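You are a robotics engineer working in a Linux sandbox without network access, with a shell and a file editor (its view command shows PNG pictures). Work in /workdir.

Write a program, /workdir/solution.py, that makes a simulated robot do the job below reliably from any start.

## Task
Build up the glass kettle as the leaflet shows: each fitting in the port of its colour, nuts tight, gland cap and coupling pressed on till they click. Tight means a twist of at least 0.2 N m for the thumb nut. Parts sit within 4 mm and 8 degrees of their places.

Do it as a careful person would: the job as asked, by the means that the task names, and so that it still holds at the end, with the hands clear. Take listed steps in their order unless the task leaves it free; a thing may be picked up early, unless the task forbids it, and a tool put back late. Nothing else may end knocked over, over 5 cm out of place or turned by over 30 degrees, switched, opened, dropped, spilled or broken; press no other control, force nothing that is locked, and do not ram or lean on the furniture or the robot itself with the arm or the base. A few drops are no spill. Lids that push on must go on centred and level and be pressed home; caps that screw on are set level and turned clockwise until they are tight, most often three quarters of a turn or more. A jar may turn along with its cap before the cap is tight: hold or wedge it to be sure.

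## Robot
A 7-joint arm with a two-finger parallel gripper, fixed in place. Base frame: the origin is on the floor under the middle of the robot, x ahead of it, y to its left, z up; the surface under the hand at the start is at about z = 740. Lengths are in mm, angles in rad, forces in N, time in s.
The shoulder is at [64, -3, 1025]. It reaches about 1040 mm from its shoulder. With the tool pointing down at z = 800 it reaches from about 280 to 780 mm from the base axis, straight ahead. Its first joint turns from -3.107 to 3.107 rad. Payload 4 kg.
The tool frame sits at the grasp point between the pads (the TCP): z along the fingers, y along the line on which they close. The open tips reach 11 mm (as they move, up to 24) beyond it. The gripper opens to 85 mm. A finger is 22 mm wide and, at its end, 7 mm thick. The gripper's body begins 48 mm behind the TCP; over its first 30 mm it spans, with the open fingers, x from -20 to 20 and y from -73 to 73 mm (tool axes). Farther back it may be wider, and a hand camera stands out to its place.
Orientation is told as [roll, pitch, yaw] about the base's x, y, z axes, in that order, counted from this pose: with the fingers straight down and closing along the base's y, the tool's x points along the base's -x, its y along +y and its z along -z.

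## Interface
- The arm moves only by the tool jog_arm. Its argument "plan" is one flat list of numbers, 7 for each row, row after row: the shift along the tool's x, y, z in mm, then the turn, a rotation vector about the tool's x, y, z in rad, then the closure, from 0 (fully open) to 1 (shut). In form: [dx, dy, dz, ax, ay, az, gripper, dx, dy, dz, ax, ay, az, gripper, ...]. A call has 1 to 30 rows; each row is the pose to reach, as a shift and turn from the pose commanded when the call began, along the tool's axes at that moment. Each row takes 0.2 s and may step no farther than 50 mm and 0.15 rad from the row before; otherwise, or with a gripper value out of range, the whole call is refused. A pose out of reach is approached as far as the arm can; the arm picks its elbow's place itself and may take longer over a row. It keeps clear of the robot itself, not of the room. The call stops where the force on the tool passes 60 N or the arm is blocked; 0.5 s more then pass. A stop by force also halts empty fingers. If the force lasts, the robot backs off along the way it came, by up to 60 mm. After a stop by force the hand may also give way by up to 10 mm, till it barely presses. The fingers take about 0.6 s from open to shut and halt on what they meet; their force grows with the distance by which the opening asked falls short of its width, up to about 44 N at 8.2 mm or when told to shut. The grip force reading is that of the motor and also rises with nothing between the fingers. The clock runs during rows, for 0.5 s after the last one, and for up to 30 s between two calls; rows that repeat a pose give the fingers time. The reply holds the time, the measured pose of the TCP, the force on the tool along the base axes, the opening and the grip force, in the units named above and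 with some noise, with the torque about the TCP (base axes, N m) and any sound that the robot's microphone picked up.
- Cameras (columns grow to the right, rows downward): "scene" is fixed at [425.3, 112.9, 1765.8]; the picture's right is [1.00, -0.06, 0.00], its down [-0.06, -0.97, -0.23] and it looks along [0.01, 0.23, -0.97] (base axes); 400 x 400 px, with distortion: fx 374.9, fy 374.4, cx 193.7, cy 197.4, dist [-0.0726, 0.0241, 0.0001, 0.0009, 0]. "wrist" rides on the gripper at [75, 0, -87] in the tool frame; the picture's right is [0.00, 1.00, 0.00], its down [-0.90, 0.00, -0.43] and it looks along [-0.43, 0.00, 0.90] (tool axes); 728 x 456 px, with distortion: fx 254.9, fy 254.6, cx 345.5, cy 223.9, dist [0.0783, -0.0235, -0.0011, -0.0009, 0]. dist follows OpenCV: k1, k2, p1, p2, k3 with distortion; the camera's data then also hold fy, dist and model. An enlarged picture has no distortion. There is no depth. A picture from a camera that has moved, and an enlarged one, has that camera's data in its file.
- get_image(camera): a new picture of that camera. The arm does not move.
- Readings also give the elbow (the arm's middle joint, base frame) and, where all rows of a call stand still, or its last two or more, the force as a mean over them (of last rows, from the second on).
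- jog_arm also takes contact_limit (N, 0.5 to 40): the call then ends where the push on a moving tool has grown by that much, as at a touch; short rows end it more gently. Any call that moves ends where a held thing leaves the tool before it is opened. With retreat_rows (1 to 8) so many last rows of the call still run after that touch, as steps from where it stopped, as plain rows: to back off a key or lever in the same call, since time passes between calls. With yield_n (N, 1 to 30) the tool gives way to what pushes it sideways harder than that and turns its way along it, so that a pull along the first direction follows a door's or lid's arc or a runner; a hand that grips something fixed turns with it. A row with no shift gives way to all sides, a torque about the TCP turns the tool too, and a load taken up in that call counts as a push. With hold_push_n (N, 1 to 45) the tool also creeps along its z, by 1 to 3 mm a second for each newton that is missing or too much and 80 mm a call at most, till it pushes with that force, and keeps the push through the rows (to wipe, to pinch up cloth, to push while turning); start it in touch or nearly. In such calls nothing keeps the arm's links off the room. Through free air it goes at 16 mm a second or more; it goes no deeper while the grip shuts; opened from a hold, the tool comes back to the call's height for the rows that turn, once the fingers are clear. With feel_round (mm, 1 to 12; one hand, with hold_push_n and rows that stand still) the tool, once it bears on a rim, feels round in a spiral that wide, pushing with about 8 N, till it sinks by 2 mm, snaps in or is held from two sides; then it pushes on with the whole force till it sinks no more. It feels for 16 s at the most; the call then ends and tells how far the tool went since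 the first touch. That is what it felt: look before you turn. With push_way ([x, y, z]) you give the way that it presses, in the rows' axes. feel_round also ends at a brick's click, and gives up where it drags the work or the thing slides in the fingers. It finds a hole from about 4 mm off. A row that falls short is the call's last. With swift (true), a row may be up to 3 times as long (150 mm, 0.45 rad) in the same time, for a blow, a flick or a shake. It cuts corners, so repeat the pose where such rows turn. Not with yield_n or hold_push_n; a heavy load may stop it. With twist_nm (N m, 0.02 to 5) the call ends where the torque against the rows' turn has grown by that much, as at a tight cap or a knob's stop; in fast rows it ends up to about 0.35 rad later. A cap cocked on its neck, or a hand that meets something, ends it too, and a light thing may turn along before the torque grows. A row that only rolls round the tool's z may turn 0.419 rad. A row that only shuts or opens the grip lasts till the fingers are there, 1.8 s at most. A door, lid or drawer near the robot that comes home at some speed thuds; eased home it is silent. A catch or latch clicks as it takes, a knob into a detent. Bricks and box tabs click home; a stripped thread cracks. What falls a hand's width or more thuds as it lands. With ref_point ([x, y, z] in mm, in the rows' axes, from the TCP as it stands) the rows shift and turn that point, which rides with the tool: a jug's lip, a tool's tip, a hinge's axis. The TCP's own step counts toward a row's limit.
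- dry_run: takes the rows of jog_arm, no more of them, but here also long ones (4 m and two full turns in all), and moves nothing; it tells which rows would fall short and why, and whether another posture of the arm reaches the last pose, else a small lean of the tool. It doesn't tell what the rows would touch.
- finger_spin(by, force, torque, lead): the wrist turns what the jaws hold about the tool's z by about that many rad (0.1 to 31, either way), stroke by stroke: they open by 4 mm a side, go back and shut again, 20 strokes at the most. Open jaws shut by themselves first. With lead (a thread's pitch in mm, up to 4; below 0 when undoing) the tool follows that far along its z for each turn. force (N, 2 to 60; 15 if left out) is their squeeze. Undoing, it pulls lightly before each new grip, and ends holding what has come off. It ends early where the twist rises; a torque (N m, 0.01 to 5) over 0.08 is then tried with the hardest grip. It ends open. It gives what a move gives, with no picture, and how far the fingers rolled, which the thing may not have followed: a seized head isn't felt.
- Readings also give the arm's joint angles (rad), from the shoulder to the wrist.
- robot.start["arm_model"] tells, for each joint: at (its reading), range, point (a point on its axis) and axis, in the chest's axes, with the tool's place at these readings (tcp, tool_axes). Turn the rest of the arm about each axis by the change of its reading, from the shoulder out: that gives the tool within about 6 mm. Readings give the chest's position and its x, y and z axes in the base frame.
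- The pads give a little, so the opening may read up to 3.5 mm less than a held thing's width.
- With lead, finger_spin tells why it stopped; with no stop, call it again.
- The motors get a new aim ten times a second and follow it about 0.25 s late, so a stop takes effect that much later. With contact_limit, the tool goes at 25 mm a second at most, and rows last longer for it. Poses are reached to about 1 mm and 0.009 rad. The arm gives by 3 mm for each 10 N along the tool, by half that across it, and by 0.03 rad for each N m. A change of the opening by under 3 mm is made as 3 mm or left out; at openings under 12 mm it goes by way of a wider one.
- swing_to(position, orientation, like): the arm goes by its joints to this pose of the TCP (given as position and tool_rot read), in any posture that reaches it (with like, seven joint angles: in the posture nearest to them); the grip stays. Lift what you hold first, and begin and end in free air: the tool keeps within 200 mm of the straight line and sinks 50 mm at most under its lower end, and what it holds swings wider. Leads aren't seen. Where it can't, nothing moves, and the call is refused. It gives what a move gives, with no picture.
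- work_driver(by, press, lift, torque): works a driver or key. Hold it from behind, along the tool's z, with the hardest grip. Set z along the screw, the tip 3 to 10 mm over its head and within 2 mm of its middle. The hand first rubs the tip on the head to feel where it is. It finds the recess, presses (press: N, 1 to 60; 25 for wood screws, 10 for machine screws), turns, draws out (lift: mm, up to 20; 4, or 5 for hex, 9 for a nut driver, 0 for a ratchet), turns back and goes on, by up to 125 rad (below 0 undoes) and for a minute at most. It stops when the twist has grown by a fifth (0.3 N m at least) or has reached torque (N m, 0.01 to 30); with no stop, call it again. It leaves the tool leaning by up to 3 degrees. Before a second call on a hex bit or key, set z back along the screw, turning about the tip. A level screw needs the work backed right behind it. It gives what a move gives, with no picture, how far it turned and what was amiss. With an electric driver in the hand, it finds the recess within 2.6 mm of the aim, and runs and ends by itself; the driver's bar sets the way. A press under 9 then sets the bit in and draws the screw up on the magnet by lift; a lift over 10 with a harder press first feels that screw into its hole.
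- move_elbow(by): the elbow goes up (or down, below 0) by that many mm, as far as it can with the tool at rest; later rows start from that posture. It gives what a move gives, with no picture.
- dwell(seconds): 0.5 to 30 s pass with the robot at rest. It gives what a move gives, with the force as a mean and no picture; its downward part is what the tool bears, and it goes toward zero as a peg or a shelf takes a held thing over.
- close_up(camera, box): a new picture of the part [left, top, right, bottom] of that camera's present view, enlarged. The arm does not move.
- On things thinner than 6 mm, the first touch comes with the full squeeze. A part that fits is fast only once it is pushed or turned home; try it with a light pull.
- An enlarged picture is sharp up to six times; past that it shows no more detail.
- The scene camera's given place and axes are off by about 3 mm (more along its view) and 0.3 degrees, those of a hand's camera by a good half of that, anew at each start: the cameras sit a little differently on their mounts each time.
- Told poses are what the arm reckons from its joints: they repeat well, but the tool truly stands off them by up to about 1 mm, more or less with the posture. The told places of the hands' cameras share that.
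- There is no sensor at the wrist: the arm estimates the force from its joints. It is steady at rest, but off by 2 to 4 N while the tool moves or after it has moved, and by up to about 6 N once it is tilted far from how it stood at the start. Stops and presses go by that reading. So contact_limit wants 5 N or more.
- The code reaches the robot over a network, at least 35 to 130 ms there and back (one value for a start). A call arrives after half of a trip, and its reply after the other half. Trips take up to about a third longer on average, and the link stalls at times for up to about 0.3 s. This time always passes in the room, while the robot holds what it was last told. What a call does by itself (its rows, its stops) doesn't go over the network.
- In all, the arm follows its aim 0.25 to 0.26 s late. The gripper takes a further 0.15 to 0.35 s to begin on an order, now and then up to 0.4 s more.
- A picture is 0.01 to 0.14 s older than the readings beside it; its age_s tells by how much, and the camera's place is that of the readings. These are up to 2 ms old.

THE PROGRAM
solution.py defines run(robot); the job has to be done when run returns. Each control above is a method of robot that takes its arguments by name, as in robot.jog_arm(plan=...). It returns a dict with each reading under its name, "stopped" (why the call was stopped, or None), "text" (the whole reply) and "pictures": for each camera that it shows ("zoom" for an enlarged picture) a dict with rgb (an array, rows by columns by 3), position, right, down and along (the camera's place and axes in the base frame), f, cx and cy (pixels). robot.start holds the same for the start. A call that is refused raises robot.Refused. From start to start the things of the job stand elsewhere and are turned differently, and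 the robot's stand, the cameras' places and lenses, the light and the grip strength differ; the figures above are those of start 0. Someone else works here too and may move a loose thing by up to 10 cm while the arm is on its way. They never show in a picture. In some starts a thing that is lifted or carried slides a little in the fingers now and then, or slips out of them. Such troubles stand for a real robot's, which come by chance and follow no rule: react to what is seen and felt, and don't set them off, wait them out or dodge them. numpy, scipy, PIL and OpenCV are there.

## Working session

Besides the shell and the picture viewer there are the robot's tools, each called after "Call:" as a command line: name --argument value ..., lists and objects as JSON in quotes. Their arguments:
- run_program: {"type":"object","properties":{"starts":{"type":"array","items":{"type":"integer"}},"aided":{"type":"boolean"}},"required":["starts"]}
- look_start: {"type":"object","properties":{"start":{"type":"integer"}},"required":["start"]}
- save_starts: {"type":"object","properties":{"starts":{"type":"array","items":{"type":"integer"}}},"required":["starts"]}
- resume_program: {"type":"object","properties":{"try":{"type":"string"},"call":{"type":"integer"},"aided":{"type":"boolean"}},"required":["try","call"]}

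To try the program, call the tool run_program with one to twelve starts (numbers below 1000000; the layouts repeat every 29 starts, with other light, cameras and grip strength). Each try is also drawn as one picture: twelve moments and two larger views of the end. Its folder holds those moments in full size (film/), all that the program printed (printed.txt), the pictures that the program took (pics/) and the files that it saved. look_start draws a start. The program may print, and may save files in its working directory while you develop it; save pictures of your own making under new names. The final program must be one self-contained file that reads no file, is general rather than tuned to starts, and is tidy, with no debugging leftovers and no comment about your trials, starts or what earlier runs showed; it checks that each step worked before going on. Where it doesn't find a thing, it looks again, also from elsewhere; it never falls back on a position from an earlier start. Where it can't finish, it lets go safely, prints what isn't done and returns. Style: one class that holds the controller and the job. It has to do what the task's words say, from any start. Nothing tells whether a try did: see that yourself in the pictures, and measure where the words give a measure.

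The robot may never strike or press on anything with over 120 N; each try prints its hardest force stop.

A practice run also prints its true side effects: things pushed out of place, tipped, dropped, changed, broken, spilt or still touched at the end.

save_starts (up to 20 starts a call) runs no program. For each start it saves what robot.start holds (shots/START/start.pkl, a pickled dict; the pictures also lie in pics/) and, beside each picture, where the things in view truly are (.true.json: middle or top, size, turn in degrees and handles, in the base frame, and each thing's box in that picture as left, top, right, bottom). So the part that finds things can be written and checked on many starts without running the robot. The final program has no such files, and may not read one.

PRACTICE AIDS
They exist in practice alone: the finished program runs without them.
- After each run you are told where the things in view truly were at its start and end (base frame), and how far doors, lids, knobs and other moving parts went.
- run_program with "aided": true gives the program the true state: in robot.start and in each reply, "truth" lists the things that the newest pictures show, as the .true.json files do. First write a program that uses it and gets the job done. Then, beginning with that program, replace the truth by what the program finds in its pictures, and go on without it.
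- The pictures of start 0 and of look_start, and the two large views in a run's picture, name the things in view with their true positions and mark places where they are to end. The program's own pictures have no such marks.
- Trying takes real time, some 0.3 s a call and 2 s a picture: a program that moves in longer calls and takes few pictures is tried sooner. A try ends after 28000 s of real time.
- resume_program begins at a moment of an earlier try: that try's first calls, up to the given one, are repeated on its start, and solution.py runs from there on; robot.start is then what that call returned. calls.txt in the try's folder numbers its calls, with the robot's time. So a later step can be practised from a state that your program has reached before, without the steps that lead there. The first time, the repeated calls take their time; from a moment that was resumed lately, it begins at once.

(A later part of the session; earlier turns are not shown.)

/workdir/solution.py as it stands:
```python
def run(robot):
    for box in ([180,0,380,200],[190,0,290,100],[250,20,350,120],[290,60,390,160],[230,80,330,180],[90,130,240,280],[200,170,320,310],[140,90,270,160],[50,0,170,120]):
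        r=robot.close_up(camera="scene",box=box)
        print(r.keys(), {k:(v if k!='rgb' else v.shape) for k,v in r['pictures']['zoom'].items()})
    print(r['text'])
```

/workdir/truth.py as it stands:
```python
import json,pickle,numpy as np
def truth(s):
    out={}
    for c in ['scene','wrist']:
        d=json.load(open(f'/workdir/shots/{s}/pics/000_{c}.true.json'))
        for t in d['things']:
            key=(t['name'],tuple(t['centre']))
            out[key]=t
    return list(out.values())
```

View /workdir/pics/scenes1.png

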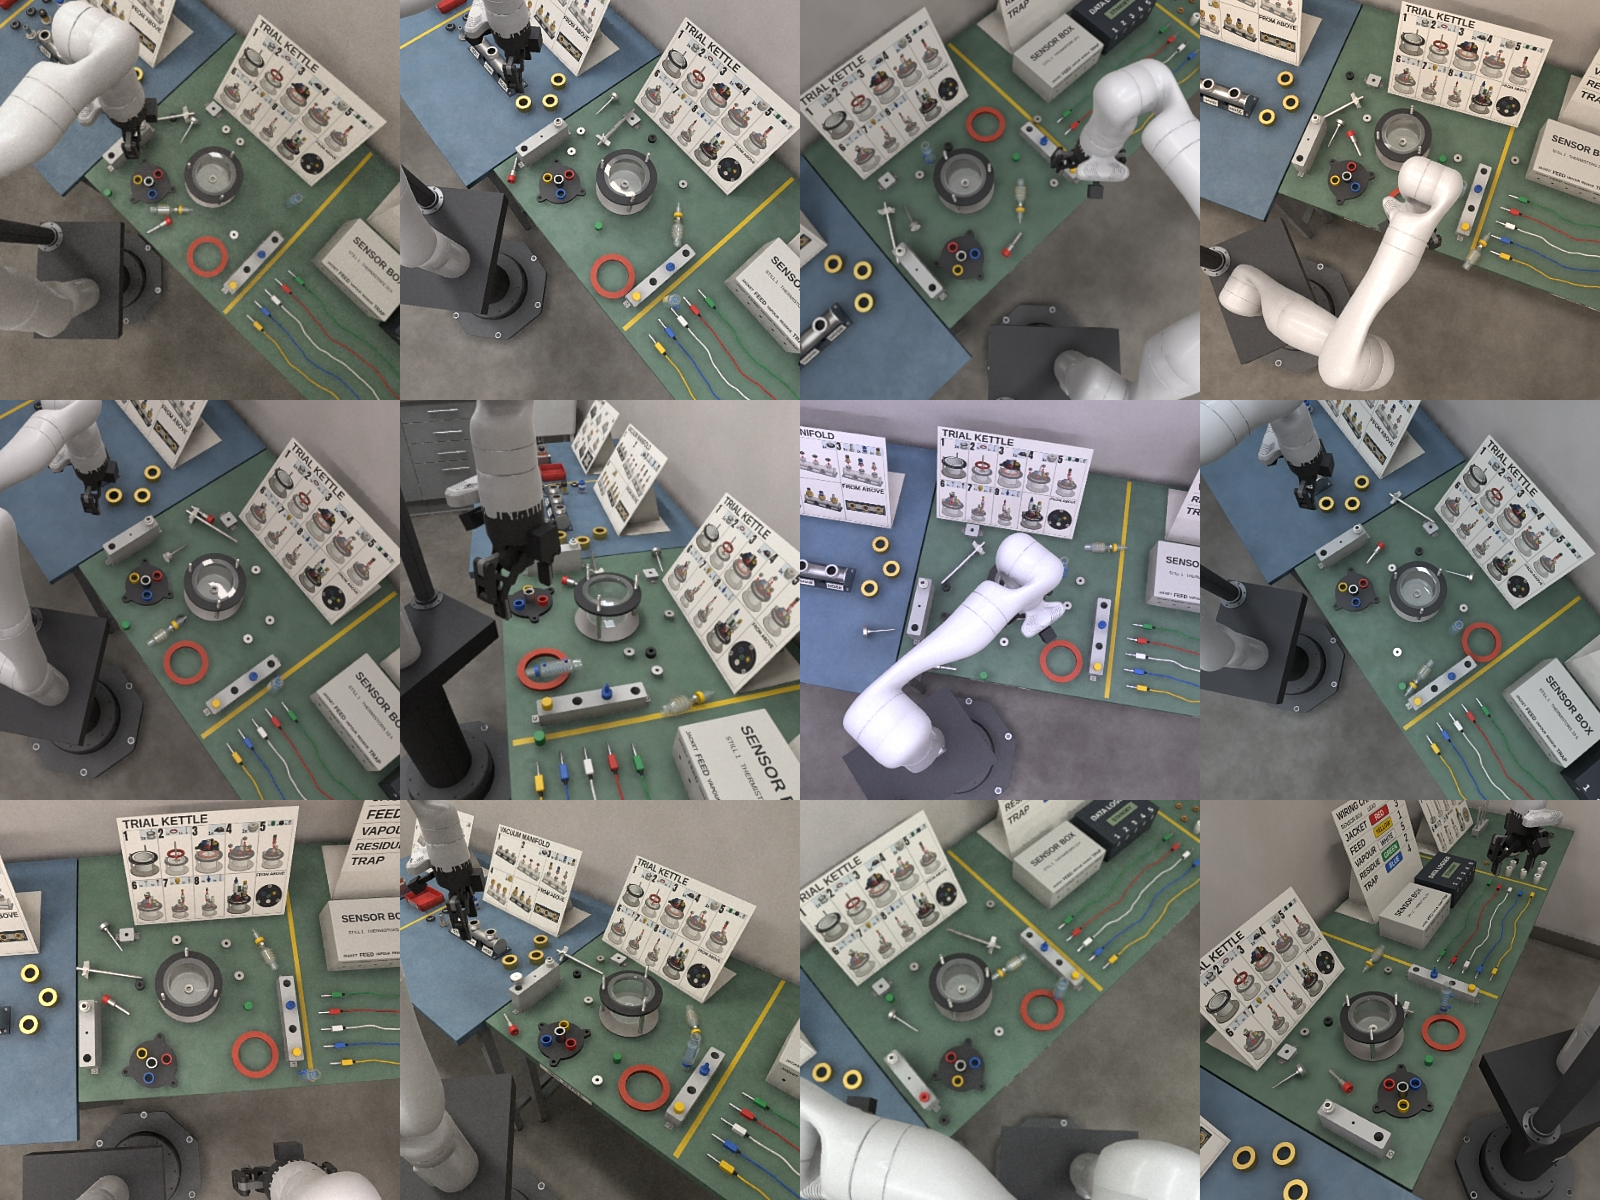

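```bash
cd /workdir; python3 - <<'E'
from truth import *
import collections
by=collections.defaultdict(list)
for s in range(29):
    T=truth(s); st=pickle.load(open(f'shots/{s}/start.pkl','rb'))
    k=[t for t in T if t['name']=='glass kettle']
    print(s,len(T),[(t['centre'],t['yaw']) for t in k],'tcp',st['position'],st['tool_rot'],'cam',st['pictures']['scene']['position'],st['chest position'], st['chest axes'][0], st['joint angles'], st['arm_model']['point'][1])
    if not k: print([t['name'] for t in T]); continue
    k=k[0]
    a=np.radians(k['yaw']);R=np.array([[np.cos(a),np.sin(a)],[-np.sin(a),np.cos(a)]])
    for t in T:
        p=R@(np.array(t['centre'][:2])-k['centre'][:2])
        by[t['name']].append((s,int(p[0]),int(p[1]),int(t['centre'][2]-k['foot_top_z'][0]),int((t['yaw']-k['yaw']+180)%360-180),t['tilt']))
for n,v in by.items():
    print(n,len(v)); print('  ',' '.join(str(x).replace(' ','') for x in v))
E
```

```text
0 16 [([444.0, 409.0, 810.0], -45.0)] tcp [313.7, 347.0, 1063.6] [0.0, 0.0, 0.0] cam [ 425.3  112.9 1765.8] [0.1, 0.1, 1025.0] [1.0, 0.0, 0.0] [0.935, 0.29, -0.002, 1.456, 0.0, 1.395, 2.204] [64.3, -3.2, 0.0]
1 16 [] tcp [278.4, -410.9, 1020.8] [-0.002, 0.0, 0.0] cam [ 312.9   41.2 1753.8] [-0.0, -0.1, 1024.8] [1.0, 0.0, 0.0] [-1.07, 0.393, 0.023, 1.445, -0.009, 1.302, -2.047] [55.3, -2.6, 0.0]
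['paddle stirrer', 'seal ring', 'head plate', 'stirrer gland', 'thermometer pocket', 'stem thermometer', 'dropping funnel', 'funnel stopper', 'coil condenser', 'vacuum nozzle', 'gland cap', 'stirrer coupling', 'thumb nut', 'thumb nut', 'thumb nut', 'yellow plug']
2 16 [([503.0, -75.0, 810.0], -90.0)] tcp [457.0, 49.7, 1071.5] [0.001, 0.002, 0.0] cam [ 315.  -280.6 1761.2] [0.1, 0.1, 1024.8] [1.0, 0.0004, 0.0] [-0.625, 0.394, -1.089, 1.504, 0.349, 1.454, 2.669] [56.9, -4.4, 0.0]
3 16 [([550.0, 303.0, 810.0], -45.0)] tcp [412.1, 293.1, 1099.3] [0.0, 0.002, -0.002] cam [ 454.1  -10.1 1752.9] [0.1, 0.0, 1024.8] [1.0, 0.0, 0.0] [0.691, 0.349, 0.0, 1.257, -0.002, 1.536, 2.449] [63.4, -4.1, 0.0]
4 16 [([550.0, 303.0, 810.0], -45.0)] tcp [313.4, 281.6, 1038.2] [0.002, 0.0, -0.002] cam [ 455.9 -179.2 2049.9] [-0.0, -0.0, 1024.8] [1.0, 0.0, 0.0] [0.841, 0.185, 0.009, 1.679, -0.003, 1.278, 2.307] [64.0, -3.6, 0.0]
5 16 [] tcp [463.6, 51.6, 1071.3] [0.002, 0.0, 0.0] cam [ 193.4   88.  1775.9] [0.1, -0.1, 1024.8] [1.0, 0.0, 0.0] [-0.581, 0.394, -1.035, 1.485, 0.339, 1.452, 2.683] [57.0, -4.5, 0.0]
['paddle stirrer', 'seal ring', 'head plate', 'stirrer gland', 'thermometer pocket', 'stem thermometer', 'dropping funnel', 'funnel stopper', 'coil condenser', 'vacuum nozzle', 'gland cap', 'stirrer coupling', 'thumb nut', 'thumb nut', 'thumb nut', 'blue plug']
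6 16 [([515.0, 338.0, 810.0], -45.0)] tcp [353.7, 293.0, 1060.2] [0.0, 0.002, 0.0] cam [  19.1  212.6 2039.6] [-0.2, 0.2, 1024.7] [1.0, 0.0, 0.0] [0.75, 0.258, -0.04, 1.511, 0.01, 1.374, 2.351] [63.7, -3.9, 0.0]
7 16 [([515.0, 267.0, 810.0], -45.0)] tcp [459.6, 166.6, 1041.3] [0.0, -0.002, 0.002] cam [ 128.6  228.3 1743.3] [-0.0, 0.0, 1024.7] [1.0, 0.0, 0.0] [-0.166, 0.424, -0.838, 1.484, 0.318, 1.374, 2.452] [59.1, -5.3, 0.0]
8 16 [([267.0, -444.0, 810.0], -135.0)] tcp [103.9, -360.7, 1086.2] [0.005, 0.0, 0.002] cam [  89.9 -318.2 1812.2] [0.1, 0.0, 1024.8] [1.0, -0.0002, 0.0] [-1.438, 0.127, 0.019, 1.592, -0.003, 1.428, -1.682] [54.7, -0.7, 0.0]
9 16 [([515.0, 267.0, 810.0], -45.0)] tcp [459.2, 26.8, 1090.5] [0.003, -0.002, -0.007] cam [ 371.2  125.1 1800.5] [-0.1, 0.2, 1024.9] [1.0, 0.0, 0.0] [-0.787, 0.644, -1.576, 1.45, 0.646, 1.667, 2.419] [56.2, -3.8, 0.0]
10 16 [([503.0, -75.0, 810.0], -90.0)] tcp [446.5, 110.5, 1130.9] [-0.002, -0.002, -0.002] cam [ 308.7 -359.3 1718.1] [-0.1, -0.1, 1024.9] [1.0, 0.0004, 0.0] [-0.48, 0.41, -1.19, 1.325, 0.384, 1.649, 2.491] [57.5, -4.8, 0.0]
11 16 [] tcp [161.7, 429.2, 1024.3] [0.0, 0.0, 0.0] cam [ 249.   258.3 1785.6] [-0.2, 0.1, 1024.7] [1.0, 0.0, 0.0] [1.321, 0.339, -0.019, 1.517, 0.007, 1.286, 1.801] [65.2, -1.3, 0.0]
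['paddle stirrer', 'seal ring', 'head plate', 'stirrer gland', 'thermometer pocket', 'stem thermometer', 'dropping funnel', 'funnel stopper', 'coil condenser', 'vacuum nozzle', 'gland cap', 'stirrer coupling', 'thumb nut', 'thumb nut', 'thumb nut', 'collar nut']
12 16 [([444.0, 338.0, 810.0], -45.0)] tcp [267.3, 374.2, 1088.9] [0.0, 0.0, 0.0] cam [ 385.6  111.8 1770.7] [-0.0, 0.1, 1024.9] [1.0, 0.0, 0.0] [1.103, 0.276, 0.056, 1.396, -0.016, 1.471, 2.094] [64.8, -2.4, 0.0]
13 16 [] tcp [252.6, 384.4, 1088.9] [0.0, 0.0, 0.0] cam [ 462.5 -132.  1740.9] [0.2, -0.0, 1024.8] [1.0, 0.0, 0.0] [1.084, 0.283, -0.026, 1.386, 0.007, 1.473, 2.032] [64.7, -2.5, 0.0]
['paddle stirrer', 'seal ring', 'head plate', 'stirrer gland', 'thermometer pocket', 'stem thermometer', 'dropping funnel', 'funnel stopper', 'coil condenser', 'vacuum nozzle', 'gland cap', 'stirrer coupling', 'thumb nut', 'thumb nut', 'thumb nut', 'collar nut']
14 16 [] tcp [505.0, 27.5, 1024.5] [0.0, -0.002, -0.002] cam [ 211.9  214.9 1768.5] [0.1, -0.0, 1024.9] [1.0, 0.0, 0.0] [-0.572, 0.539, -1.031, 1.478, 0.464, 1.386, 2.658] [57.1, -4.5, 0.0]
['paddle stirrer', 'seal ring', 'head plate', 'stirrer gland', 'thermometer pocket', 'stem thermometer', 'dropping funnel', 'funnel stopper', 'coil condenser', 'vacuum nozzle', 'gland cap', 'stirrer coupling', 'thumb nut', 'thumb nut', 'thumb nut', 'blue plug']
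15 16 [] tcp [489.2, -22.3, 1060.8] [0.002, -0.002, -0.002] cam [ 343.1 -207.  2140.6] [-0.1, 0.1, 1024.9] [1.0, 0.0, 0.0] [2.251, -0.831, 1.414, 1.492, 0.833, 1.737, 2.412] [64.2, 3.4, 0.0]
['paddle stirrer', 'seal ring', 'head plate', 'stirrer gland', 'thermometer pocket', 'stem thermometer', 'dropping funnel', 'funnel stopper', 'coil condenser', 'vacuum nozzle', 'gland cap', 'stirrer coupling', 'thumb nut', 'thumb nut', 'thumb nut', 'yellow plug']
16 16 [] tcp [149.9, 423.5, 1055.0] [0.0, 0.0, 0.0] cam [ 467.6 -161.2 2077.9] [-0.1, 0.1, 1024.8] [1.0, 0.0, 0.0] [1.323, 0.302, -0.049, 1.468, 0.016, 1.372, 1.768] [65.2, -1.3, 0.0]
['paddle stirrer', 'seal ring', 'head plate', 'stirrer gland', 'thermometer pocket', 'stem thermometer', 'dropping funnel', 'funnel stopper', 'coil condenser', 'vacuum nozzle', 'gland cap', 'stirrer coupling', 'thumb nut', 'thumb nut', 'thumb nut', 'collar nut']
17 16 [] tcp [460.1, 49.5, 1070.3] [0.0, 0.0, 0.0] cam [ 777.5 -258.3 1415.5] [-0.0, 0.1, 1024.9] [1.0, 0.0, 0.0] [-0.606, 0.393, -1.059, 1.499, 0.342, 1.449, 2.679] [56.9, -4.4, 0.0]
['paddle stirrer', 'seal ring', 'head plate', 'stirrer gland', 'thermometer pocket', 'stem thermometer', 'dropping funnel', 'funnel stopper', 'coil condenser', 'vacuum nozzle', 'gland cap', 'stirrer coupling', 'thumb nut', 'thumb nut', 'thumb nut', 'blue plug']
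18 16 [([267.0, -444.0, 810.0], -135.0)] tcp [145.0, -347.3, 1124.8] [0.0, 0.0, 0.0] cam [ -39.7 -150.6 2165.4] [0.1, 0.2, 1024.6] [1.0, -0.0002, 0.0] [-1.333, 0.103, 0.002, 1.497, 0.0, 1.541, -1.808] [54.8, -1.3, 0.0]
19 16 [] tcp [239.9, 392.3, 1081.7] [0.0, 0.0, -0.002] cam [ 491.9   -7.4 1796. ] [-0.1, -0.1, 1024.9] [1.0, 0.0, 0.0] [1.1, 0.29, -0.054, 1.398, 0.016, 1.454, 1.988] [64.8, -2.4, 0.0]
['paddle stirrer', 'seal ring', 'head plate', 'stirrer gland', 'thermometer pocket', 'stem thermometer', 'dropping funnel', 'funnel stopper', 'coil condenser', 'vacuum nozzle', 'gland cap', 'stirrer coupling', 'thumb nut', 'thumb nut', 'thumb nut', 'collar nut']
20 15 [] tcp [159.4, -340.9, 1109.8] [-0.002, 0.0, 0.002] cam [ 289.9 -215.1 1776.5] [0.1, -0.0, 1024.7] [1.0, 0.0004, 0.0] [-1.279, 0.098, 0.014, 1.55, -0.002, 1.494, -1.848] [54.9, -1.5, 0.0]
['paddle stirrer', 'seal ring', 'head plate', 'stirrer gland', 'thermometer pocket', 'stem thermometer', 'dropping funnel', 'funnel stopper', 'coil condenser', 'vacuum nozzle', 'gland cap', 'stirrer coupling', 'thumb nut', 'thumb nut', 'thumb nut']
21 16 [] tcp [107.0, 418.5, 1043.8] [0.0, 0.0, 0.0] cam [ 314.6 -256.4 1474.5] [-0.0, -0.1, 1024.9] [1.0, 0.0, 0.0] [1.433, 0.281, -0.03, 1.534, 0.009, 1.326, 1.677] [65.3, -0.7, 0.0]
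['paddle stirrer', 'seal ring', 'head plate', 'stirrer gland', 'thermometer pocket', 'stem thermometer', 'dropping funnel', 'funnel stopper', 'coil condenser', 'vacuum nozzle', 'gland cap', 'stirrer coupling', 'thumb nut', 'thumb nut', 'thumb nut', 'collar nut']
22 16 [] tcp [125.0, 421.0, 1093.2] [0.002, 0.0, -0.001] cam [ 129.8  230.3 1745.2] [0.0, -0.1, 1024.7] [1.0, 0.0, 0.0] [1.435, 0.271, 0.03, 1.389, -0.009, 1.482, 1.735] [65.3, -0.7, 0.0]
['paddle stirrer', 'seal ring', 'head plate', 'stirrer gland', 'thermometer pocket', 'stem thermometer', 'dropping funnel', 'funnel stopper', 'coil condenser', 'vacuum nozzle', 'gland cap', 'stirrer coupling', 'thumb nut', 'thumb nut', 'thumb nut', 'collar nut']
23 16 [] tcp [455.4, 63.6, 1097.4] [0.0, 0.0, 0.0] cam [-254.2  588.2 1564.2] [0.1, 0.1, 1024.6] [1.0, 0.0, 0.0] [-0.583, 0.38, -1.093, 1.431, 0.337, 1.531, 2.648] [57.0, -4.5, 0.0]
['paddle stirrer', 'seal ring', 'head plate', 'stirrer gland', 'thermometer pocket', 'stem thermometer', 'dropping funnel', 'funnel stopper', 'coil condenser', 'vacuum nozzle', 'gland cap', 'stirrer coupling', 'thumb nut', 'thumb nut', 'thumb nut', 'blue plug']
24 16 [([550.0, 373.0, 810.0], -45.0)] tcp [421.6, 184.4, 1109.1] [0.0, 0.0, 0.0] cam [ 522.9 -191.9 2099.4] [0.1, 0.0, 1024.8] [1.0, 0.0, 0.0] [0.094, 0.258, -0.506, 1.391, 0.124, 1.524, 2.55] [60.5, -5.4, 0.0]
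25 16 [([444.0, 338.0, 810.0], -45.0)] tcp [415.9, 191.9, 1071.2] [0.0, 0.0, 0.0] cam [ 139.1  313.  1739.8] [0.1, -0.1, 1024.8] [1.0, 0.0, 0.0] [0.049, 0.278, -0.592, 1.503, 0.155, 1.407, 2.494] [60.3, -5.4, 0.0]
26 16 [([479.0, 303.0, 810.0], -45.0)] tcp [328.1, 322.2, 1043.5] [0.002, 0.0, 0.002] cam [ 385.3 -102.6 2155.4] [-0.1, 0.0, 1024.9] [1.0, 0.0, 0.0] [0.873, 0.274, 0.0, 1.545, -0.002, 1.321, 2.271] [64.1, -3.5, 0.0]
27 16 [] tcp [211.4, 422.9, 1023.9] [0.002, -0.002, 0.0] cam [ 416.2 -137.  2160.3] [-0.1, -0.2, 1024.9] [1.0, 0.0, 0.0] [1.215, 0.356, -0.014, 1.491, 0.007, 1.293, 1.911] [65.0, -1.9, 0.0]
['paddle stirrer', 'seal ring', 'head plate', 'stirrer gland', 'thermometer pocket', 'stem thermometer', 'dropping funnel', 'funnel stopper', 'coil condenser', 'vacuum nozzle', 'gland cap', 'stirrer coupling', 'thumb nut', 'thumb nut', 'thumb nut', 'collar nut']
28 16 [] tcp [427.5, -169.4, 1064.3] [0.0, 0.0, 0.0] cam [  53.  -299.7 1872.5] [-0.1, 0.1, 1024.7] [1.0, -0.0002, 0.0] [-0.072, 0.237, 0.471, 1.548, -0.108, 1.382, -2.59] [59.6, -5.4, 0.0]
['paddle stirrer', 'seal ring', 'head plate', 'stirrer gland', 'thermometer pocket', 'stem thermometer', 'dropping funnel', 'funnel stopper', 'coil condenser', 'vacuum nozzle', 'gland cap', 'stirrer coupling', 'thumb nut', 'thumb nut', 'thumb nut', 'collar nut']
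paddle stirrer 14
   (0,-33,184,15,120,96) (2,-87,167,22,-63,90) (3,-134,63,21,47,94) (4,13,123,15,-93,96) (6,-105,118,15,-93,96) (7,-177,43,15,-66,96) (8,-266,118,15,-178,96) (9,-262,136,15,-96,96) (10,-142,103,24,-154,92) (12,-243,43,18,-34,93) (18,-167,64,15,-30,96) (24,-9,121,15,-90,96) (25,-154,32,15,-26,96) (26,-108,167,17,128,98)
seal ring 14
   (0,150,-193,6,-90,0) (2,156,-183,6,-1,0) (3,141,-179,6,7,0) (4,149,-181,6,9,0) (6,124,-206,6,-53,0) (7,138,-173,6,74,0) (8,118,-169,6,-175,0) (9,128,-173,6,20,0) (10,175,-118,6,-82,0) (12,149,-176,6,-1,0) (18,159,-177,6,-103,0) (24,139,-157,6,0,0) (25,140,-178,6,63,0) (26,140,-157,6,0,0)
head plate 14
   (0,-128,-171,22,174,0) (2,-134,-165,22,-176,0) (3,-106,-173,22,-176,0) (4,-120,-193,22,100,0) (6,-142,-172,22,178,0) (7,-80,-190,22,-174,0) (8,-134,-165,22,-177,0) (9,-139,-193,22,-107,0) (10,-133,-177,22,-92,0) (12,-130,-151,22,-180,0) (18,-130,-151,22,-180,0) (24,-130,-151,22,-180,0) (25,-130,-151,22,-180,0) (26,-132,-178,22,-176,0)
stirrer gland 14
   (0,-255,-41,77,0,0) (2,-256,-40,77,0,0) (3,-255,-41,77,0,0) (4,-255,-41,77,0,0) (6,-255,-41,77,0,0) (7,-255,-41,77,0,0) (8,-255,-41,77,0,0) (9,-255,-41,77,0,0) (10,-256,-40,77,0,0) (12,-255,-41,77,0,0) (18,-255,-41,77,0,0) (24,-255,-41,77,0,0) (25,-255,-41,77,0,0) (26,-255,-41,77,0,0)
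thermometer pocket 14
   (0,-140,-33,9,-157,84) (2,9,-134,9,-20,84) (3,57,-127,14,-112,93) (4,-166,-15,9,96,84) (6,-222,38,9,20,84) (7,-185,-247,9,-80,84) (8,-256,-164,50,0,0) (9,-316,74,9,-91,84) (10,-154,-5,9,-93,84) (12,-16,-213,9,164,84) (18,-168,-251,9,-90,84) (24,-28,-135,9,12,84) (25,-215,143,9,179,84) (26,-194,54,9,75,84)
stem thermometer 14
   (0,18,-148,10,20,79) (2,-356,-41,45,-12,180) (3,-228,116,10,129,80) (4,-173,94,10,33,79) (6,-263,137,10,42,79) (7,-289,-215,10,33,79) (8,-274,-226,10,30,79) (9,-180,24,10,60,79) (10,-242,167,10,-24,79) (12,-166,60,10,-169,79) (18,-368,-178,10,-83,79) (24,-140,-28,10,-168,79) (25,-280,89,10,-155,79) (26,-152,-46,10,-126,79)
dropping funnel 14
   (0,282,38,17,-120,87) (2,156,28,16,-120,82) (3,132,137,17,-133,87) (4,237,113,17,54,87) (6,161,18,17,175,87) (7,183,103,17,-66,87) (8,277,48,18,-119,92) (9,137,89,17,-158,87) (10,158,79,17,-8,87) (12,-24,-150,17,-45,87) (18,246,183,17,-80,87) (24,261,-234,17,92,87) (25,172,32,17,-56,87) (26,271,-246,17,84,87)
funnel stopper 14
   (0,256,-183,39,0,0) (2,256,-183,39,0,0) (3,256,-183,39,0,0) (4,256,-183,39,0,0) (6,255,-183,39,0,0) (7,255,-183,39,0,0) (8,255,-182,39,0,0) (9,255,-183,39,0,0) (10,256,-183,39,0,0) (12,255,-182,39,0,0) (18,255,-182,39,0,0) (24,255,-182,39,0,0) (25,255,-182,39,0,0) (26,256,-183,39,0,0)
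coil condenser 14
   (0,324,-111,63,-127,0) (2,109,144,63,-16,0) (3,353,-50,63,98,0) (4,94,74,17,75,90) (6,10,-118,14,-118,90) (7,198,-226,63,-66,0) (8,-15,131,63,-85,0) (9,98,-192,63,-14,0) (10,42,-179,63,-38,0) (12,212,111,63,-179,0) (18,121,76,63,37,0) (24,335,-66,63,108,0) (25,144,-48,63,7,0) (26,313,-73,63,118,0)
vacuum nozzle 14
   (0,256,-62,48,0,0) (2,256,-63,48,0,0) (3,256,-62,48,0,0) (4,256,-62,48,0,0) (6,255,-63,48,0,0) (7,255,-62,48,0,0) (8,255,-62,48,0,0) (9,255,-62,48,0,0) (10,256,-63,48,0,0) (12,256,-62,48,0,0) (18,255,-62,48,0,0) (24,255,-62,48,0,0) (25,256,-62,48,0,0) (26,256,-62,48,0,0)
gland cap 14
   (0,-205,108,7,-14,0) (2,-250,67,7,-10,0) (3,-4,174,7,-44,0) (4,124,93,7,-178,0) (6,-16,-132,7,55,0) (7,-197,-36,7,-83,0) (8,-82,119,7,-18,0) (9,-9,154,7,-131,0) (10,73,-215,7,-127,0) (12,-232,61,7,13,1) (18,-204,-16,7,-59,0) (24,-161,139,7,31,0) (25,-250,-250,7,46,0) (26,149,-9,7,53,0)
stirrer coupling 14
   (0,115,50,11,25,0) (2,140,-45,11,70,0) (3,48,161,11,121,0) (4,-3,-215,11,-51,0) (6,-131,-41,11,0,0) (7,-141,-38,11,110,0) (8,4,-183,11,88,0) (9,308,-220,11,-169,0) (10,12,-238,11,-49,0) (12,-201,-251,11,81,0) (18,-49,-254,11,-42,0) (24,-9,-246,11,-81,0) (25,16,-131,11,49,0) (26,-12,-113,11,122,0)
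thumb nut 42
   (0,161,-28,8,51,0) (0,139,111,8,37,0) (0,-124,67,8,68,0) (2,-137,-27,8,-31,0) (2,138,131,8,-14,0) (2,-64,177,8,-48,0) (3,-7,124,8,-178,0) (3,118,39,8,152,0) (3,11,-154,8,-47,0) (4,-2,-123,8,169,0) (4,164,-26,8,-6,0) (4,311,-17,8,-75,0) (6,325,52,8,140,0) (6,222,104,8,54,0) (6,142,142,8,-1,0) (7,-48,136,8,-111,0) (7,305,-125,8,-75,0) (7,67,132,8,-105,0) (8,-151,-9,8,-64,0) (8,70,134,8,-132,0) (8,340,18,8,59,0) (9,184,-55,8,20,0) (9,344,47,8,51,0) (9,-130,111,8,-75,0) (10,52,166,8,31,0) (10,291,98,8,164,0) (10,292,-11,8,-17,0) (12,161,-73,8,-9,0) (12,-24,150,8,36,0) (12,-83,148,8,-68,0) (18,-8,-151,8,-66,0) (18,154,-14,8,55,0) (18,183,65,8,-52,0) (24,158,18,8,-109,0) (24,34,-191,8,84,0) (24,132,109,8,141,0) (25,77,128,8,110,0) (25,0,-228,8,63,0) (25,196,128,8,-141,0) (26,-89,144,8,147,0) (26,50,157,8,-73,0) (26,114,84,8,-80,0)
glass kettle 14
   (0,0,0,70,0,0) (2,0,0,70,0,0) (3,0,0,70,0,0) (4,0,0,70,0,0) (6,0,0,70,0,0) (7,0,0,70,0,0) (8,0,0,70,0,0) (9,0,0,70,0,0) (10,0,0,70,0,0) (12,0,0,70,0,0) (18,0,0,70,0,0) (24,0,0,70,0,0) (25,0,0,70,0,0) (26,0,0,70,0,0)
```

```bash
cd /workdir; cat >> truth.py <<'E'
def bench(s):
    T=truth(s); g={t['name']:t for t in T}
    yaw=g['funnel stopper']['yaw']
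    a=np.radians(yaw);R=np.array([[np.cos(a),-np.sin(a)],[np.sin(a),np.cos(a)]])
    o=np.mean([np.array(g[n]['centre'][:2])-R@p for n,p in [('funnel stopper',[256,-183]),('vacuum nozzle',[256,-63]),('stirrer gland',[-256,-41])]],0)
    return o,yaw,R,g['funnel stopper']['centre'][2]-39
E
python3 - <<'E'
from truth import *
import collections
by=collections.defaultdict(list)
for s in range(29):
    T=truth(s); o,yaw,R,z=bench(s)
    print(s,o.round(1),yaw,z,'robot in bench',(R.T@(np.array([60,0])-o)).round(), 'dist',np.linalg.norm(o-[60,0]).round())
    for t in T:
        p=R.T@(np.array(t['centre'][:2])-o)
        by[t['name']].append((s,int(p[0]),int(p[1]),int(t['centre'][2]-z),int((t['yaw']-yaw+180)%360-180),t['tilt']))
for n,v in by.items():
    if n in('paddle stirrer','seal ring','head plate','thermometer pocket','stem thermometer','dropping funnel','coil condenser'):
        print(n,len(v)); print('  ',' '.join(str(x).replace(' ','') for x in v if x[0] not in (0,2,3,4,6,7,8,9,10,12,18,24,25,26)))
    else:
        a=np.array(v); print(n,len(v),a.min(0),a.max(0))
import cv2
W=np.full((6*330,5*420,3),255,np.uint8)
col={'paddle stirrer':(0,0,0),'seal ring':(0,0,200),'head plate':(80,80,80),'thermometer pocket':(0,0,255),'stem thermometer':(150,150,0),'dropping funnel':(0,180,220),'coil condenser':(255,0,0),'gland cap':(0,0,0),'stirrer coupling':(0,160,0),'thumb nut':(150,150,150)}
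for s in range(29):
    T=truth(s); o,yaw,R,z=bench(s)
    ox,oy=(s%5)*420+210,(s//5)*330+130
    P=lambda p:(int(ox+p[0]/2),int(oy-p[1]/2))
    cv2.circle(W,P((0,0)),41,(0,0,0),1); cv2.putText(W,str(s),P((-10,-10)),0,.6,(0,0,0),2)
    cv2.rectangle(W,P((-274,-20)),P((-238,-185)),(0,0,0),1);cv2.rectangle(W,P((238,20)),P((274,-205)),(0,0,0),1)
    r=R.T@(np.array([60,0])-o); cv2.line(W,P(r*.6),P(r*.7),(255,0,255),3)
    for t in T:
        if t['name'] not in col: continue
        p=R.T@(np.array(t['centre'][:2])-o); c=col[t['name']]
        if 45<t['tilt']<135:
            a=np.radians(t['yaw']-yaw); d=np.array([np.cos(a),np.sin(a)])*t['size'][2]/2
        cv2.circle(W,P(p),int(t['size'][0]/4),c,2)
E
```

```text
0 [444.3 408.7] -45.0 740.0 robot in bench [  17. -561.] dist 561.0
1 [ 653. -125.] -90.0 740.0 robot in bench [-125. -593.] dist 606.0
2 [503. -75.] -90.0 740.0 robot in bench [ -75. -443.] dist 449.0
3 [550.3 302.7] -45.0 740.0 robot in bench [-133. -561.] dist 576.0
4 [550.3 302.7] -45.0 740.0 robot in bench [-133. -561.] dist 576.0
5 [408.6 373.3] -45.0 740.0 robot in bench [  17. -511.] dist 511.0
6 [514.6 338. ] -45.0 740.0 robot in bench [ -82. -560.] dist 567.0
7 [514.6 267.3] -45.0 740.0 robot in bench [-132. -511.] dist 527.0
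8 [ 267.3 -444.3] -135.0 740.0 robot in bench [-168. -461.] dist 490.0
9 [514.6 267.3] -45.0 740.0 robot in bench [-132. -511.] dist 527.0
10 [503. -75.] -90.0 740.0 robot in bench [ -75. -443.] dist 449.0
11 [479.3 444. ] -45.0 740.0 robot in bench [  17. -610.] dist 611.0
12 [444.3 338. ] -45.0 740.0 robot in bench [ -33. -511.] dist 512.0
13 [514.6 267.3] -45.0 740.0 robot in bench [-132. -511.] dist 527.0
14 [550.3 302.7] -45.0 740.0 robot in bench [-133. -561.] dist 576.0
15 [585.3 267.3] -45.0 740.0 robot in bench [-182. -560.] dist 589.0
16 [444.3 338. ] -45.0 740.0 robot in bench [ -33. -511.] dist 512.0
17 [408.6 373.3] -45.0 740.0 robot in bench [  17. -511.] dist 511.0
18 [ 267.3 -444.3] -135.0 740.0 robot in bench [-168. -461.] dist 490.0
19 [514.6 267.3] -45.0 740.0 robot in bench [-132. -511.] dist 527.0
20 [ 553. -225.] -90.0 740.0 robot in bench [-225. -493.] dist 542.0
21 [479.3 373.3] -45.0 740.0 robot in bench [ -33. -560.] dist 561.0
22 [514.6 338. ] -45.0 740.0 robot in bench [ -82. -560.] dist 567.0
23 [302.6 479.3] -45.0 740.0 robot in bench [ 167. -511.] dist 537.0
24 [550.3 373.3] -45.0 740.0 robot in bench [ -83. -611.] dist 616.0
25 [444.3 338. ] -45.0 740.0 robot in bench [ -33. -511.] dist 512.0
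26 [479.3 302.7] -45.0 740.0 robot in bench [ -82. -511.] dist 517.0
27 [444.3 338. ] -45.0 740.0 robot in bench [ -33. -511.] dist 512.0
28 [ 267.3 -444.3] -135.0 740.0 robot in bench [-168. -461.] dist 490.0
paddle stirrer 29
   (1,-132,2,15,-28,96) (5,6,145,15,-91,96) (11,-268,0,15,-102,96) (13,-166,110,23,-170,92) (14,-247,39,15,-22,96) (15,-226,37,15,-36,96) (16,-171,117,15,118,96) (17,-237,17,15,-90,96) (19,-247,158,24,111,92) (20,-209,65,15,85,96) (21,-247,77,15,102,96) (22,135,111,15,-152,96) (23,107,22,15,-173,96) (27,-220,166,15,23,96) (28,-169,49,15,82,96)
seal ring 29
   (1,140,-158,6,0,0) (5,168,-40,6,168,0) (11,116,-184,6,2,0) (13,175,-191,6,162,0) (14,179,109,6,-117,0) (15,75,-175,6,-91,0) (16,117,-179,6,8,0) (17,134,-177,6,170,0) (19,229,76,7,171,1) (20,158,-178,6,-3,0) (21,161,-167,6,-90,0) (22,129,-185,6,-39,0) (23,98,-164,6,6,0) (27,141,-181,6,-102,0) (28,280,87,6,50,0)
head plate 29
   (1,-130,-151,22,-180,0) (5,-130,-150,22,-180,0) (11,-129,-150,22,-180,0) (13,-129,-151,22,-180,0) (14,-146,-160,22,-179,0) (15,-115,-169,22,-179,0) (16,-130,-151,22,-180,0) (17,-114,-197,22,154,0) (19,-118,-162,22,-174,0) (20,-115,-186,22,103,0) (21,-96,-184,22,88,0) (22,-139,-168,22,-175,0) (23,-116,-160,22,-180,0) (27,-119,-196,22,-111,0) (28,-138,-170,22,173,0)
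stirrer gland 29 [   0 -256  -41   77    0    0] [  28 -255  -40   77    0    0]
thermometer pocket 29
   (1,-227,-241,9,106,84) (5,-160,116,9,101,84) (11,-225,-266,7,126,80) (13,-253,-218,9,46,84) (14,-16,-217,9,-80,84) (15,-136,-46,9,-137,84) (16,-224,120,9,104,84) (17,-160,-51,9,-36,84) (19,-189,-29,9,-164,84) (20,-193,-25,9,-118,84) (21,-232,-234,9,70,84) (22,-255,-165,50,0,0) (23,-159,7,9,-15,84) (27,-133,16,9,-103,84) (28,-260,119,9,168,84)
stem thermometer 29
   (1,-256,-102,49,0,0) (5,-263,175,10,5,79) (11,-51,133,10,147,79) (13,-254,141,10,-180,79) (14,-179,44,10,8,79) (15,-207,-37,10,179,79) (16,-166,-6,10,15,79) (17,-220,221,10,-91,79) (19,20,149,10,133,79) (20,-199,167,10,-160,79) (21,-279,-148,49,-155,2) (22,-176,44,10,-159,79) (23,-219,122,10,67,79) (27,-296,130,10,-7,79) (28,-337,-216,10,-105,79)
dropping funnel 29
   (1,302,-147,17,-180,87) (5,33,-166,17,16,87) (11,334,7,17,-14,87) (13,180,44,17,44,87) (14,83,-143,17,135,87) (15,313,-228,17,-16,87) (16,17,-170,20,0,94) (17,291,102,17,11,87) (19,206,-141,17,-163,90) (20,211,103,17,21,87) (21,165,68,17,-139,90) (22,142,-30,17,83,87) (23,250,149,17,89,87) (27,301,-235,17,137,87) (28,-9,-141,17,121,87)
funnel stopper 29 [   0  255 -183   39    0    0] [  28  256 -182   39    0    0]
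coil condenser 29
   (1,205,29,63,143,0) (5,155,-245,63,-176,0) (11,152,-55,15,162,90) (13,323,-126,63,84,0) (14,-25,125,63,-63,0) (15,204,-93,63,-71,0) (16,306,-35,63,-142,0) (17,151,-157,28,-6,81) (19,150,26,63,-153,0) (20,270,-241,63,-120,0) (21,209,-51,63,-176,0) (22,185,-189,75,105,0) (23,164,-138,63,-20,0) (27,83,-91,56,-154,38) (28,166,-9,63,-124,0)
vacuum nozzle 29 [  0 255 -63  48   0   0] [ 28 256 -62  48   0   0]
gland cap 29 [   0 -266 -250    7 -179    0] [ 28 149 176   7  77   1]
stirrer coupling 29 [   0 -201 -255   11 -180    0] [ 28 308 161  11 172   0]
thumb nut 87 [   0 -227 -228    8 -178    0] [ 28 344 177   8 169   0]
glass kettle 14 [ 0  0  0 70  0  0] [26  0  0 70  0  0]
yellow plug 2 [   1  382 -216    7   -2   90] [  15  382 -216    7   -2   90]
blue plug 4 [   5  370 -171    7    7   90] [  23  371 -170    7    7   90]
collar nut 8 [  11 -422  -63   13    0    0] [  28 -371    7   13    0    0]
```

```bash
mkdir -p /workdir/dev; cd /workdir; cat > dev/base0.py <<'E'
import time, pickle
import numpy as np, cv2
from scipy.spatial.transform import Rotation as Rot
R0=np.diag([-1.,1.,-1.])
def down(yaw=0.,tilt=0.):
    return Rot.from_euler('z',yaw).as_matrix()@R0@Rot.from_euler('y',tilt).as_matrix()
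class Arm:
    def __init__(s,robot):
        s.r=robot; s.g=0.; s.note(robot.start); s.n=0
    def note(s,r):
        s.last=r
        if 'position' in r:
            s.p=np.array(r['position'],float); s.R=Rot.from_euler('xyz',r['tool_rot']).as_matrix()@R0
            s.q=np.array(r['joint angles']); s.f=np.array(r['contact_force']); s.w=r['width']
        return r
    def move(s,p=None,R=None,g=None,step=40,hold=0,**kw):
        p=s.p if p is None else np.array(p,float); R=s.R if R is None else R
        if g is not None: s.g=g
        while True:
            d=s.R.T@(p-s.p); v=Rot.from_matrix(s.R.T@R).as_rotvec()
            n=int(max(1,np.ceil(max(np.linalg.norm(d)/step,np.linalg.norm(v)/0.14))))
            rows=[[*(d*k/n),*(v*k/n),s.g] for k in range(1,n+1)]
            rows+=[rows[-1]]*hold
            t=time.time()
            r=s.note(s.r.jog_arm(plan=[float(x) for row in rows[:30] for x in row],**kw))
            print('move',len(rows),'err',(s.p-p).round(2),Rot.from_matrix(s.R@R.T).as_rotvec().round(4),'f',s.f,'w',s.w,r['stopped'],'t',r['clock'],'real %.1f'%(time.time()-t),list(r['pictures'].keys()) if 'pictures' in r else None)
            if len(rows)<=30 or r['stopped']: return r
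    def zoom(s,box,cam='wrist'):
        t=time.time()
        r=s.r.close_up(camera=cam,box=[int(b) for b in box]); z=r['pictures']['zoom']
        print('zoom',z['rgb'].shape,z['f'],'real %.1f'%(time.time()-t))
        return z
E
cat dev/base0.py > solution.py; cat >> solution.py <<'E'
def run(robot):
    a=Arm(robot)
    a.move([400,350,1100],down(0.8))
    print(a.last['text'])
    a.move([400,350,1100],down(0.8))
    a.zoom([164,0,564,250])
    a.zoom([264,50,464,250])
    a.zoom([300,100,420,176])
    a.move([400,350,1100],down(0.8,0.44))
    a.zoom([164,0,564,250])
    for g in (0.25,0.5,0.75,0.9,1,0):
        a.move(g=g,hold=4)
    print(robot.dry_run(plan=[0,0,-100,0,1.2,0,0,   500,0,0,0,1.2,0,0])['text'])
    t=time.time();r=robot.dwell(seconds=10);print(time.time()-t,r['text'])
    t=time.time();r=robot.get_image(camera='wrist');print(time.time()-t,r['text'],r.keys())
    t=time.time();r=robot.swing_to(position=[400,200,1100],orientation=[0,0,0]);print(time.time()-t,r['text'])
E
```

```text
(no output)
```

Call:
run_program --starts '[0]'

```text
start 0: the program ran to its end; ended at 30 s after 17 calls; force stops 0; side effects: none; picture: runs/004_start0/film.png
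truly, at the start (base frame, mm): paddle stirrer middle [551.0, 563.0, 755.0], turned 75.0 degrees; seal ring middle [414.0, 166.0, 746.0], turned -135.0 degrees; head plate middle [232.0, 379.0, 762.0], turned 129.0 degrees; stirrer gland middle [234.0, 561.0, 817.0], turned -45.0 degrees; thermometer pocket middle [321.0, 484.0, 749.0], turned 158.0 degrees; stem thermometer middle [352.0, 291.0, 750.0], turned -25.0 degrees; dropping funnel middle [671.0, 237.0, 757.0], turned -165.0 degrees; funnel stopper middle [496.0, 98.0, 779.0], turned -45.0 degrees; coil condenser middle [595.0, 101.0, 803.0], turned -172.0 degrees; vacuum nozzle middle [581.0, 183.0, 788.0], turned -45.0 degrees; gland cap middle [376.0, 631.0, 747.0], turned -59.0 degrees; stirrer coupling middle [561.0, 363.0, 751.0], turned -20.0 degrees; thumb nut middle [538.0, 275.0, 748.0], turned 6.0 degrees; thumb nut middle [621.0, 389.0, 748.0], turned -8.0 degrees; thumb nut middle [404.0, 545.0, 748.0], turned 23.0 degrees; glass kettle middle [444.0, 409.0, 810.0], turned -45.0 degrees
truly, at the end (base frame, mm): paddle stirrer middle [551.0, 563.0, 755.0], turned 75.0 degrees; seal ring middle [414.0, 166.0, 746.0], turned -135.0 degrees; head plate middle [232.0, 379.0, 762.0], turned 129.0 degrees; stirrer gland middle [234.0, 561.0, 817.0], turned -45.0 degrees; thermometer pocket middle [321.0, 484.0, 749.0], turned 158.0 degrees; stem thermometer middle [352.0, 291.0, 750.0], turned -25.0 degrees; dropping funnel middle [671.0, 237.0, 757.0], turned -165.0 degrees; funnel stopper middle [496.0, 98.0, 779.0], turned -45.0 degrees; coil condenser middle [595.0, 101.0, 803.0], turned -172.0 degrees; vacuum nozzle middle [581.0, 183.0, 788.0], turned -45.0 degrees; gland cap middle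 [376.0, 631.0, 747.0], turned -59.0 degrees; stirrer coupling middle [561.0, 363.0, 751.0], turned -20.0 degrees; thumb nut middle [538.0, 275.0, 748.0], turned 6.0 degrees; thumb nut middle [621.0, 389.0, 748.0], turned -8.0 degrees; thumb nut middle [404.0, 545.0, 748.0], turned 23.0 degrees; glass kettle middle [444.0, 409.0, 810.0], turned -45.0 degrees
move 6 err [0.2 0.  0.1] [-0.0008  0.0035 -0.002 ] f [-1.4 -0.2 -1. ] w 85.2 None t 1.9 real 1.0 []
clock: 1.9
position: [400.2, 350.0, 1100.1]
tool_rot: [0.002, 0.003, 0.798]
contact_force: [-1.4, -0.2, -1.0]
ft_torque: [-0.16, -0.22, 0.02]
width: 85.2
grasp_force: 0.0
joint angles: [0.649, 0.443, -0.255, 1.129, 0.106, 1.585, 3.06]
elbow: [206.1, 104.2, 1406.1]
joints allow a turn about the tool's z of: [6.283, 0.0]
chest position: [0.1, 0.1, 1025.0]
chest axes: [[1.0, 0.0, 0.0], [0.0, 1.0, 0.0], [0.0, 0.0, 1.0]]
move 1 err [-0.3  0.4  0. ] [-0.0013 -0.0057  0.006 ] f [-0.9 -0.4 -0.9] w 85.2 None t 2.7 real 0.4 []
zoom (453, 728, 3) 480.9 real 0.6
zoom (453, 728, 3) 593.2 real 0.5
zoom (453, 728, 3) 1555.7 real 0.4
move 4 err [-1.3 -1.2 -1.7] [ 0.0831 -0.0795 -0.0024] f [-0.6 -0.2 -0.2] w 85.2 None t 4.3 real 0.9 []
zoom (453, 728, 3) 480.9 real 0.5
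move 5 err [ 0.2 -0.1  0.1] [0. 0. 0.] f [-0.6 -0.1 -0.1] w 64.4 None t 6.4 real 1.1 []
move 5 err [0. 0. 0.] [0. 0. 0.] f [-0.6 -0.2 -0.1] w 42.4 None t 8.6 real 1.2 []
move 5 err [0. 0. 0.] [0. 0. 0.] f [-0.6 -0.1 -0.1] w 21.2 None t 10.6 real 1.1 []
move 5 err [0. 0. 0.] [0. 0. 0.] f [-0.7 -0.2 -0.1] w 8.5 None t 12.6 real 1.0 []
move 5 err [0. 0. 0.] [0. 0. 0.] f [-0.6 -0.1 -0.1] w 0.0 None t 14.6 real 1.4 []
move 5 err [0. 0. 0.] [0. 0. 0.] f [-0.6 -0.1 -0.1] w 84.8 None t 16.9 real 1.4 []
would fall short: row 1, 2 (row 1: joint 6, 7 at its end (1 is at the shoulder); short by 101.0 mm and 1.187 rad; another posture of the arm reaches the last pose)
5.755442142486572 clock: 27.6
position: [398.9, 348.7, 1098.4]
tool_rot: [0.001, 0.325, 0.798]
contact_force: [-0.7, -0.2, -0.1]
mean force: [-0.6, -0.16, -0.14]
ft_torque: [-0.16, 0.01, 0.07]
width: 84.8
grasp_force: 0.1
joint angles: [0.717, 0.723, -0.232, 0.703, 0.127, 2.051, 3.063]
elbow: [271.9, 178.0, 1341.1]
chest position: [0.1, 0.1, 1025.0]
chest axes: [[1.0, 0.0, 0.0], [0.0, 1.0, 0.0], [0.0, 0.0, 1.0]]
0.7729625701904297 taken dict_keys(['stopped', 'text', 'taken', 'pictures'])
1.678804874420166 clock: 30.4
position: [400.3, 200.1, 1099.9]
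tool_rot: [0.002, 0.004, -0.001]
contact_force: [-0.4, 0.9, -1.0]
ft_torque: [-0.34, -0.09, 0.03]
width: 84.8
grasp_force: 0.1
joint angles: [-0.051, 0.278, -0.778, 1.443, 0.19, 1.501, 2.417]
elbow: [170.0, -13.0, 1431.1]
chest position: [0.1, 0.1, 1025.0]
chest axes: [[1.0, 0.0, 0.0], [0.0, 1.0, 0.0], [0.0, 0.0, 1.0]]
```

```bash
cd /workdir; d=$(ls -d runs/* | tail -1); cat $d/printed.txt; ls $d/pics
```

```text
move 6 err [0.2 0.  0.1] [-0.0008  0.0035 -0.002 ] f [-1.4 -0.2 -1. ] w 85.2 None t 1.9 real 1.0 []
clock: 1.9
position: [400.2, 350.0, 1100.1]
tool_rot: [0.002, 0.003, 0.798]
contact_force: [-1.4, -0.2, -1.0]
ft_torque: [-0.16, -0.22, 0.02]
width: 85.2
grasp_force: 0.0
joint angles: [0.649, 0.443, -0.255, 1.129, 0.106, 1.585, 3.06]
elbow: [206.1, 104.2, 1406.1]
joints allow a turn about the tool's z of: [6.283, 0.0]
chest position: [0.1, 0.1, 1025.0]
chest axes: [[1.0, 0.0, 0.0], [0.0, 1.0, 0.0], [0.0, 0.0, 1.0]]
move 1 err [-0.3  0.4  0. ] [-0.0013 -0.0057  0.006 ] f [-0.9 -0.4 -0.9] w 85.2 None t 2.7 real 0.4 []
zoom (453, 728, 3) 480.9 real 0.6
zoom (453, 728, 3) 593.2 real 0.5
zoom (453, 728, 3) 1555.7 real 0.4
move 4 err [-1.3 -1.2 -1.7] [ 0.0831 -0.0795 -0.0024] f [-0.6 -0.2 -0.2] w 85.2 None t 4.3 real 0.9 []
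zoom (453, 728, 3) 480.9 real 0.5
move 5 err [ 0.2 -0.1  0.1] [0. 0. 0.] f [-0.6 -0.1 -0.1] w 64.4 None t 6.4 real 1.1 []
move 5 err [0. 0. 0.] [0. 0. 0.] f [-0.6 -0.2 -0.1] w 42.4 None t 8.6 real 1.2 []
move 5 err [0. 0. 0.] [0. 0. 0.] f [-0.6 -0.1 -0.1] w 21.2 None t 10.6 real 1.1 []
move 5 err [0. 0. 0.] [0. 0. 0.] f [-0.7 -0.2 -0.1] w 8.5 None t 12.6 real 1.0 []
move 5 err [0. 0. 0.] [0. 0. 0.] f [-0.6 -0.1 -0.1] w 0.0 None t 14.6 real 1.4 []
move 5 err [0. 0. 0.] [0. 0. 0.] f [-0.6 -0.1 -0.1] w 84.8 None t 16.9 real 1.4 []
would fall short: row 1, 2 (row 1: joint 6, 7 at its end (1 is at the shoulder); short by 101.0 mm and 1.187 rad; another posture of the arm reaches the last pose)
5.755442142486572 clock: 27.6
position: [398.9, 348.7, 1098.4]
tool_rot: [0.001, 0.325, 0.798]
contact_force: [-0.7, -0.2, -0.1]
mean force: [-0.6, -0.16, -0.14]
ft_torque: [-0.16, 0.01, 0.07]
width: 84.8
grasp_force: 0.1
joint angles: [0.717, 0.723, -0.232, 0.703, 0.127, 2.051, 3.063]
elbow: [271.9, 178.0, 1341.1]
chest position: [0.1, 0.1, 1025.0]
chest axes: [[1.0, 0.0, 0.0], [0.0, 1.0, 0.0], [0.0, 0.0, 1.0]]
0.7729625701904297 taken dict_keys(['stopped', 'text', 'taken', 'pictures'])
1.678804874420166 clock: 30.4
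position: [400.3, 200.1, 1099.9]
tool_rot: [0.002, 0.004, -0.001]
contact_force: [-0.4, 0.9, -1.0]
ft_torque: [-0.34, -0.09, 0.03]
width: 84.8
grasp_force: 0.1
joint angles: [-0.051, 0.278, -0.778, 1.443, 0.19, 1.501, 2.417]
elbow: [170.0, -13.0, 1431.1]
chest position: [0.1, 0.1, 1025.0]
chest axes: [[1.0, 0.0, 0.0], [0.0, 1.0, 0.0], [0.0, 0.0, 1.0]]
000_scene.json
000_scene.png
000_wrist.json
000_wrist.png
003_zoom.json
003_zoom.png
004_zoom.json
004_zoom.png
005_zoom.json
005_zoom.png
007_zoom.json
007_zoom.png
019_wrist.json
019_wrist.png
```

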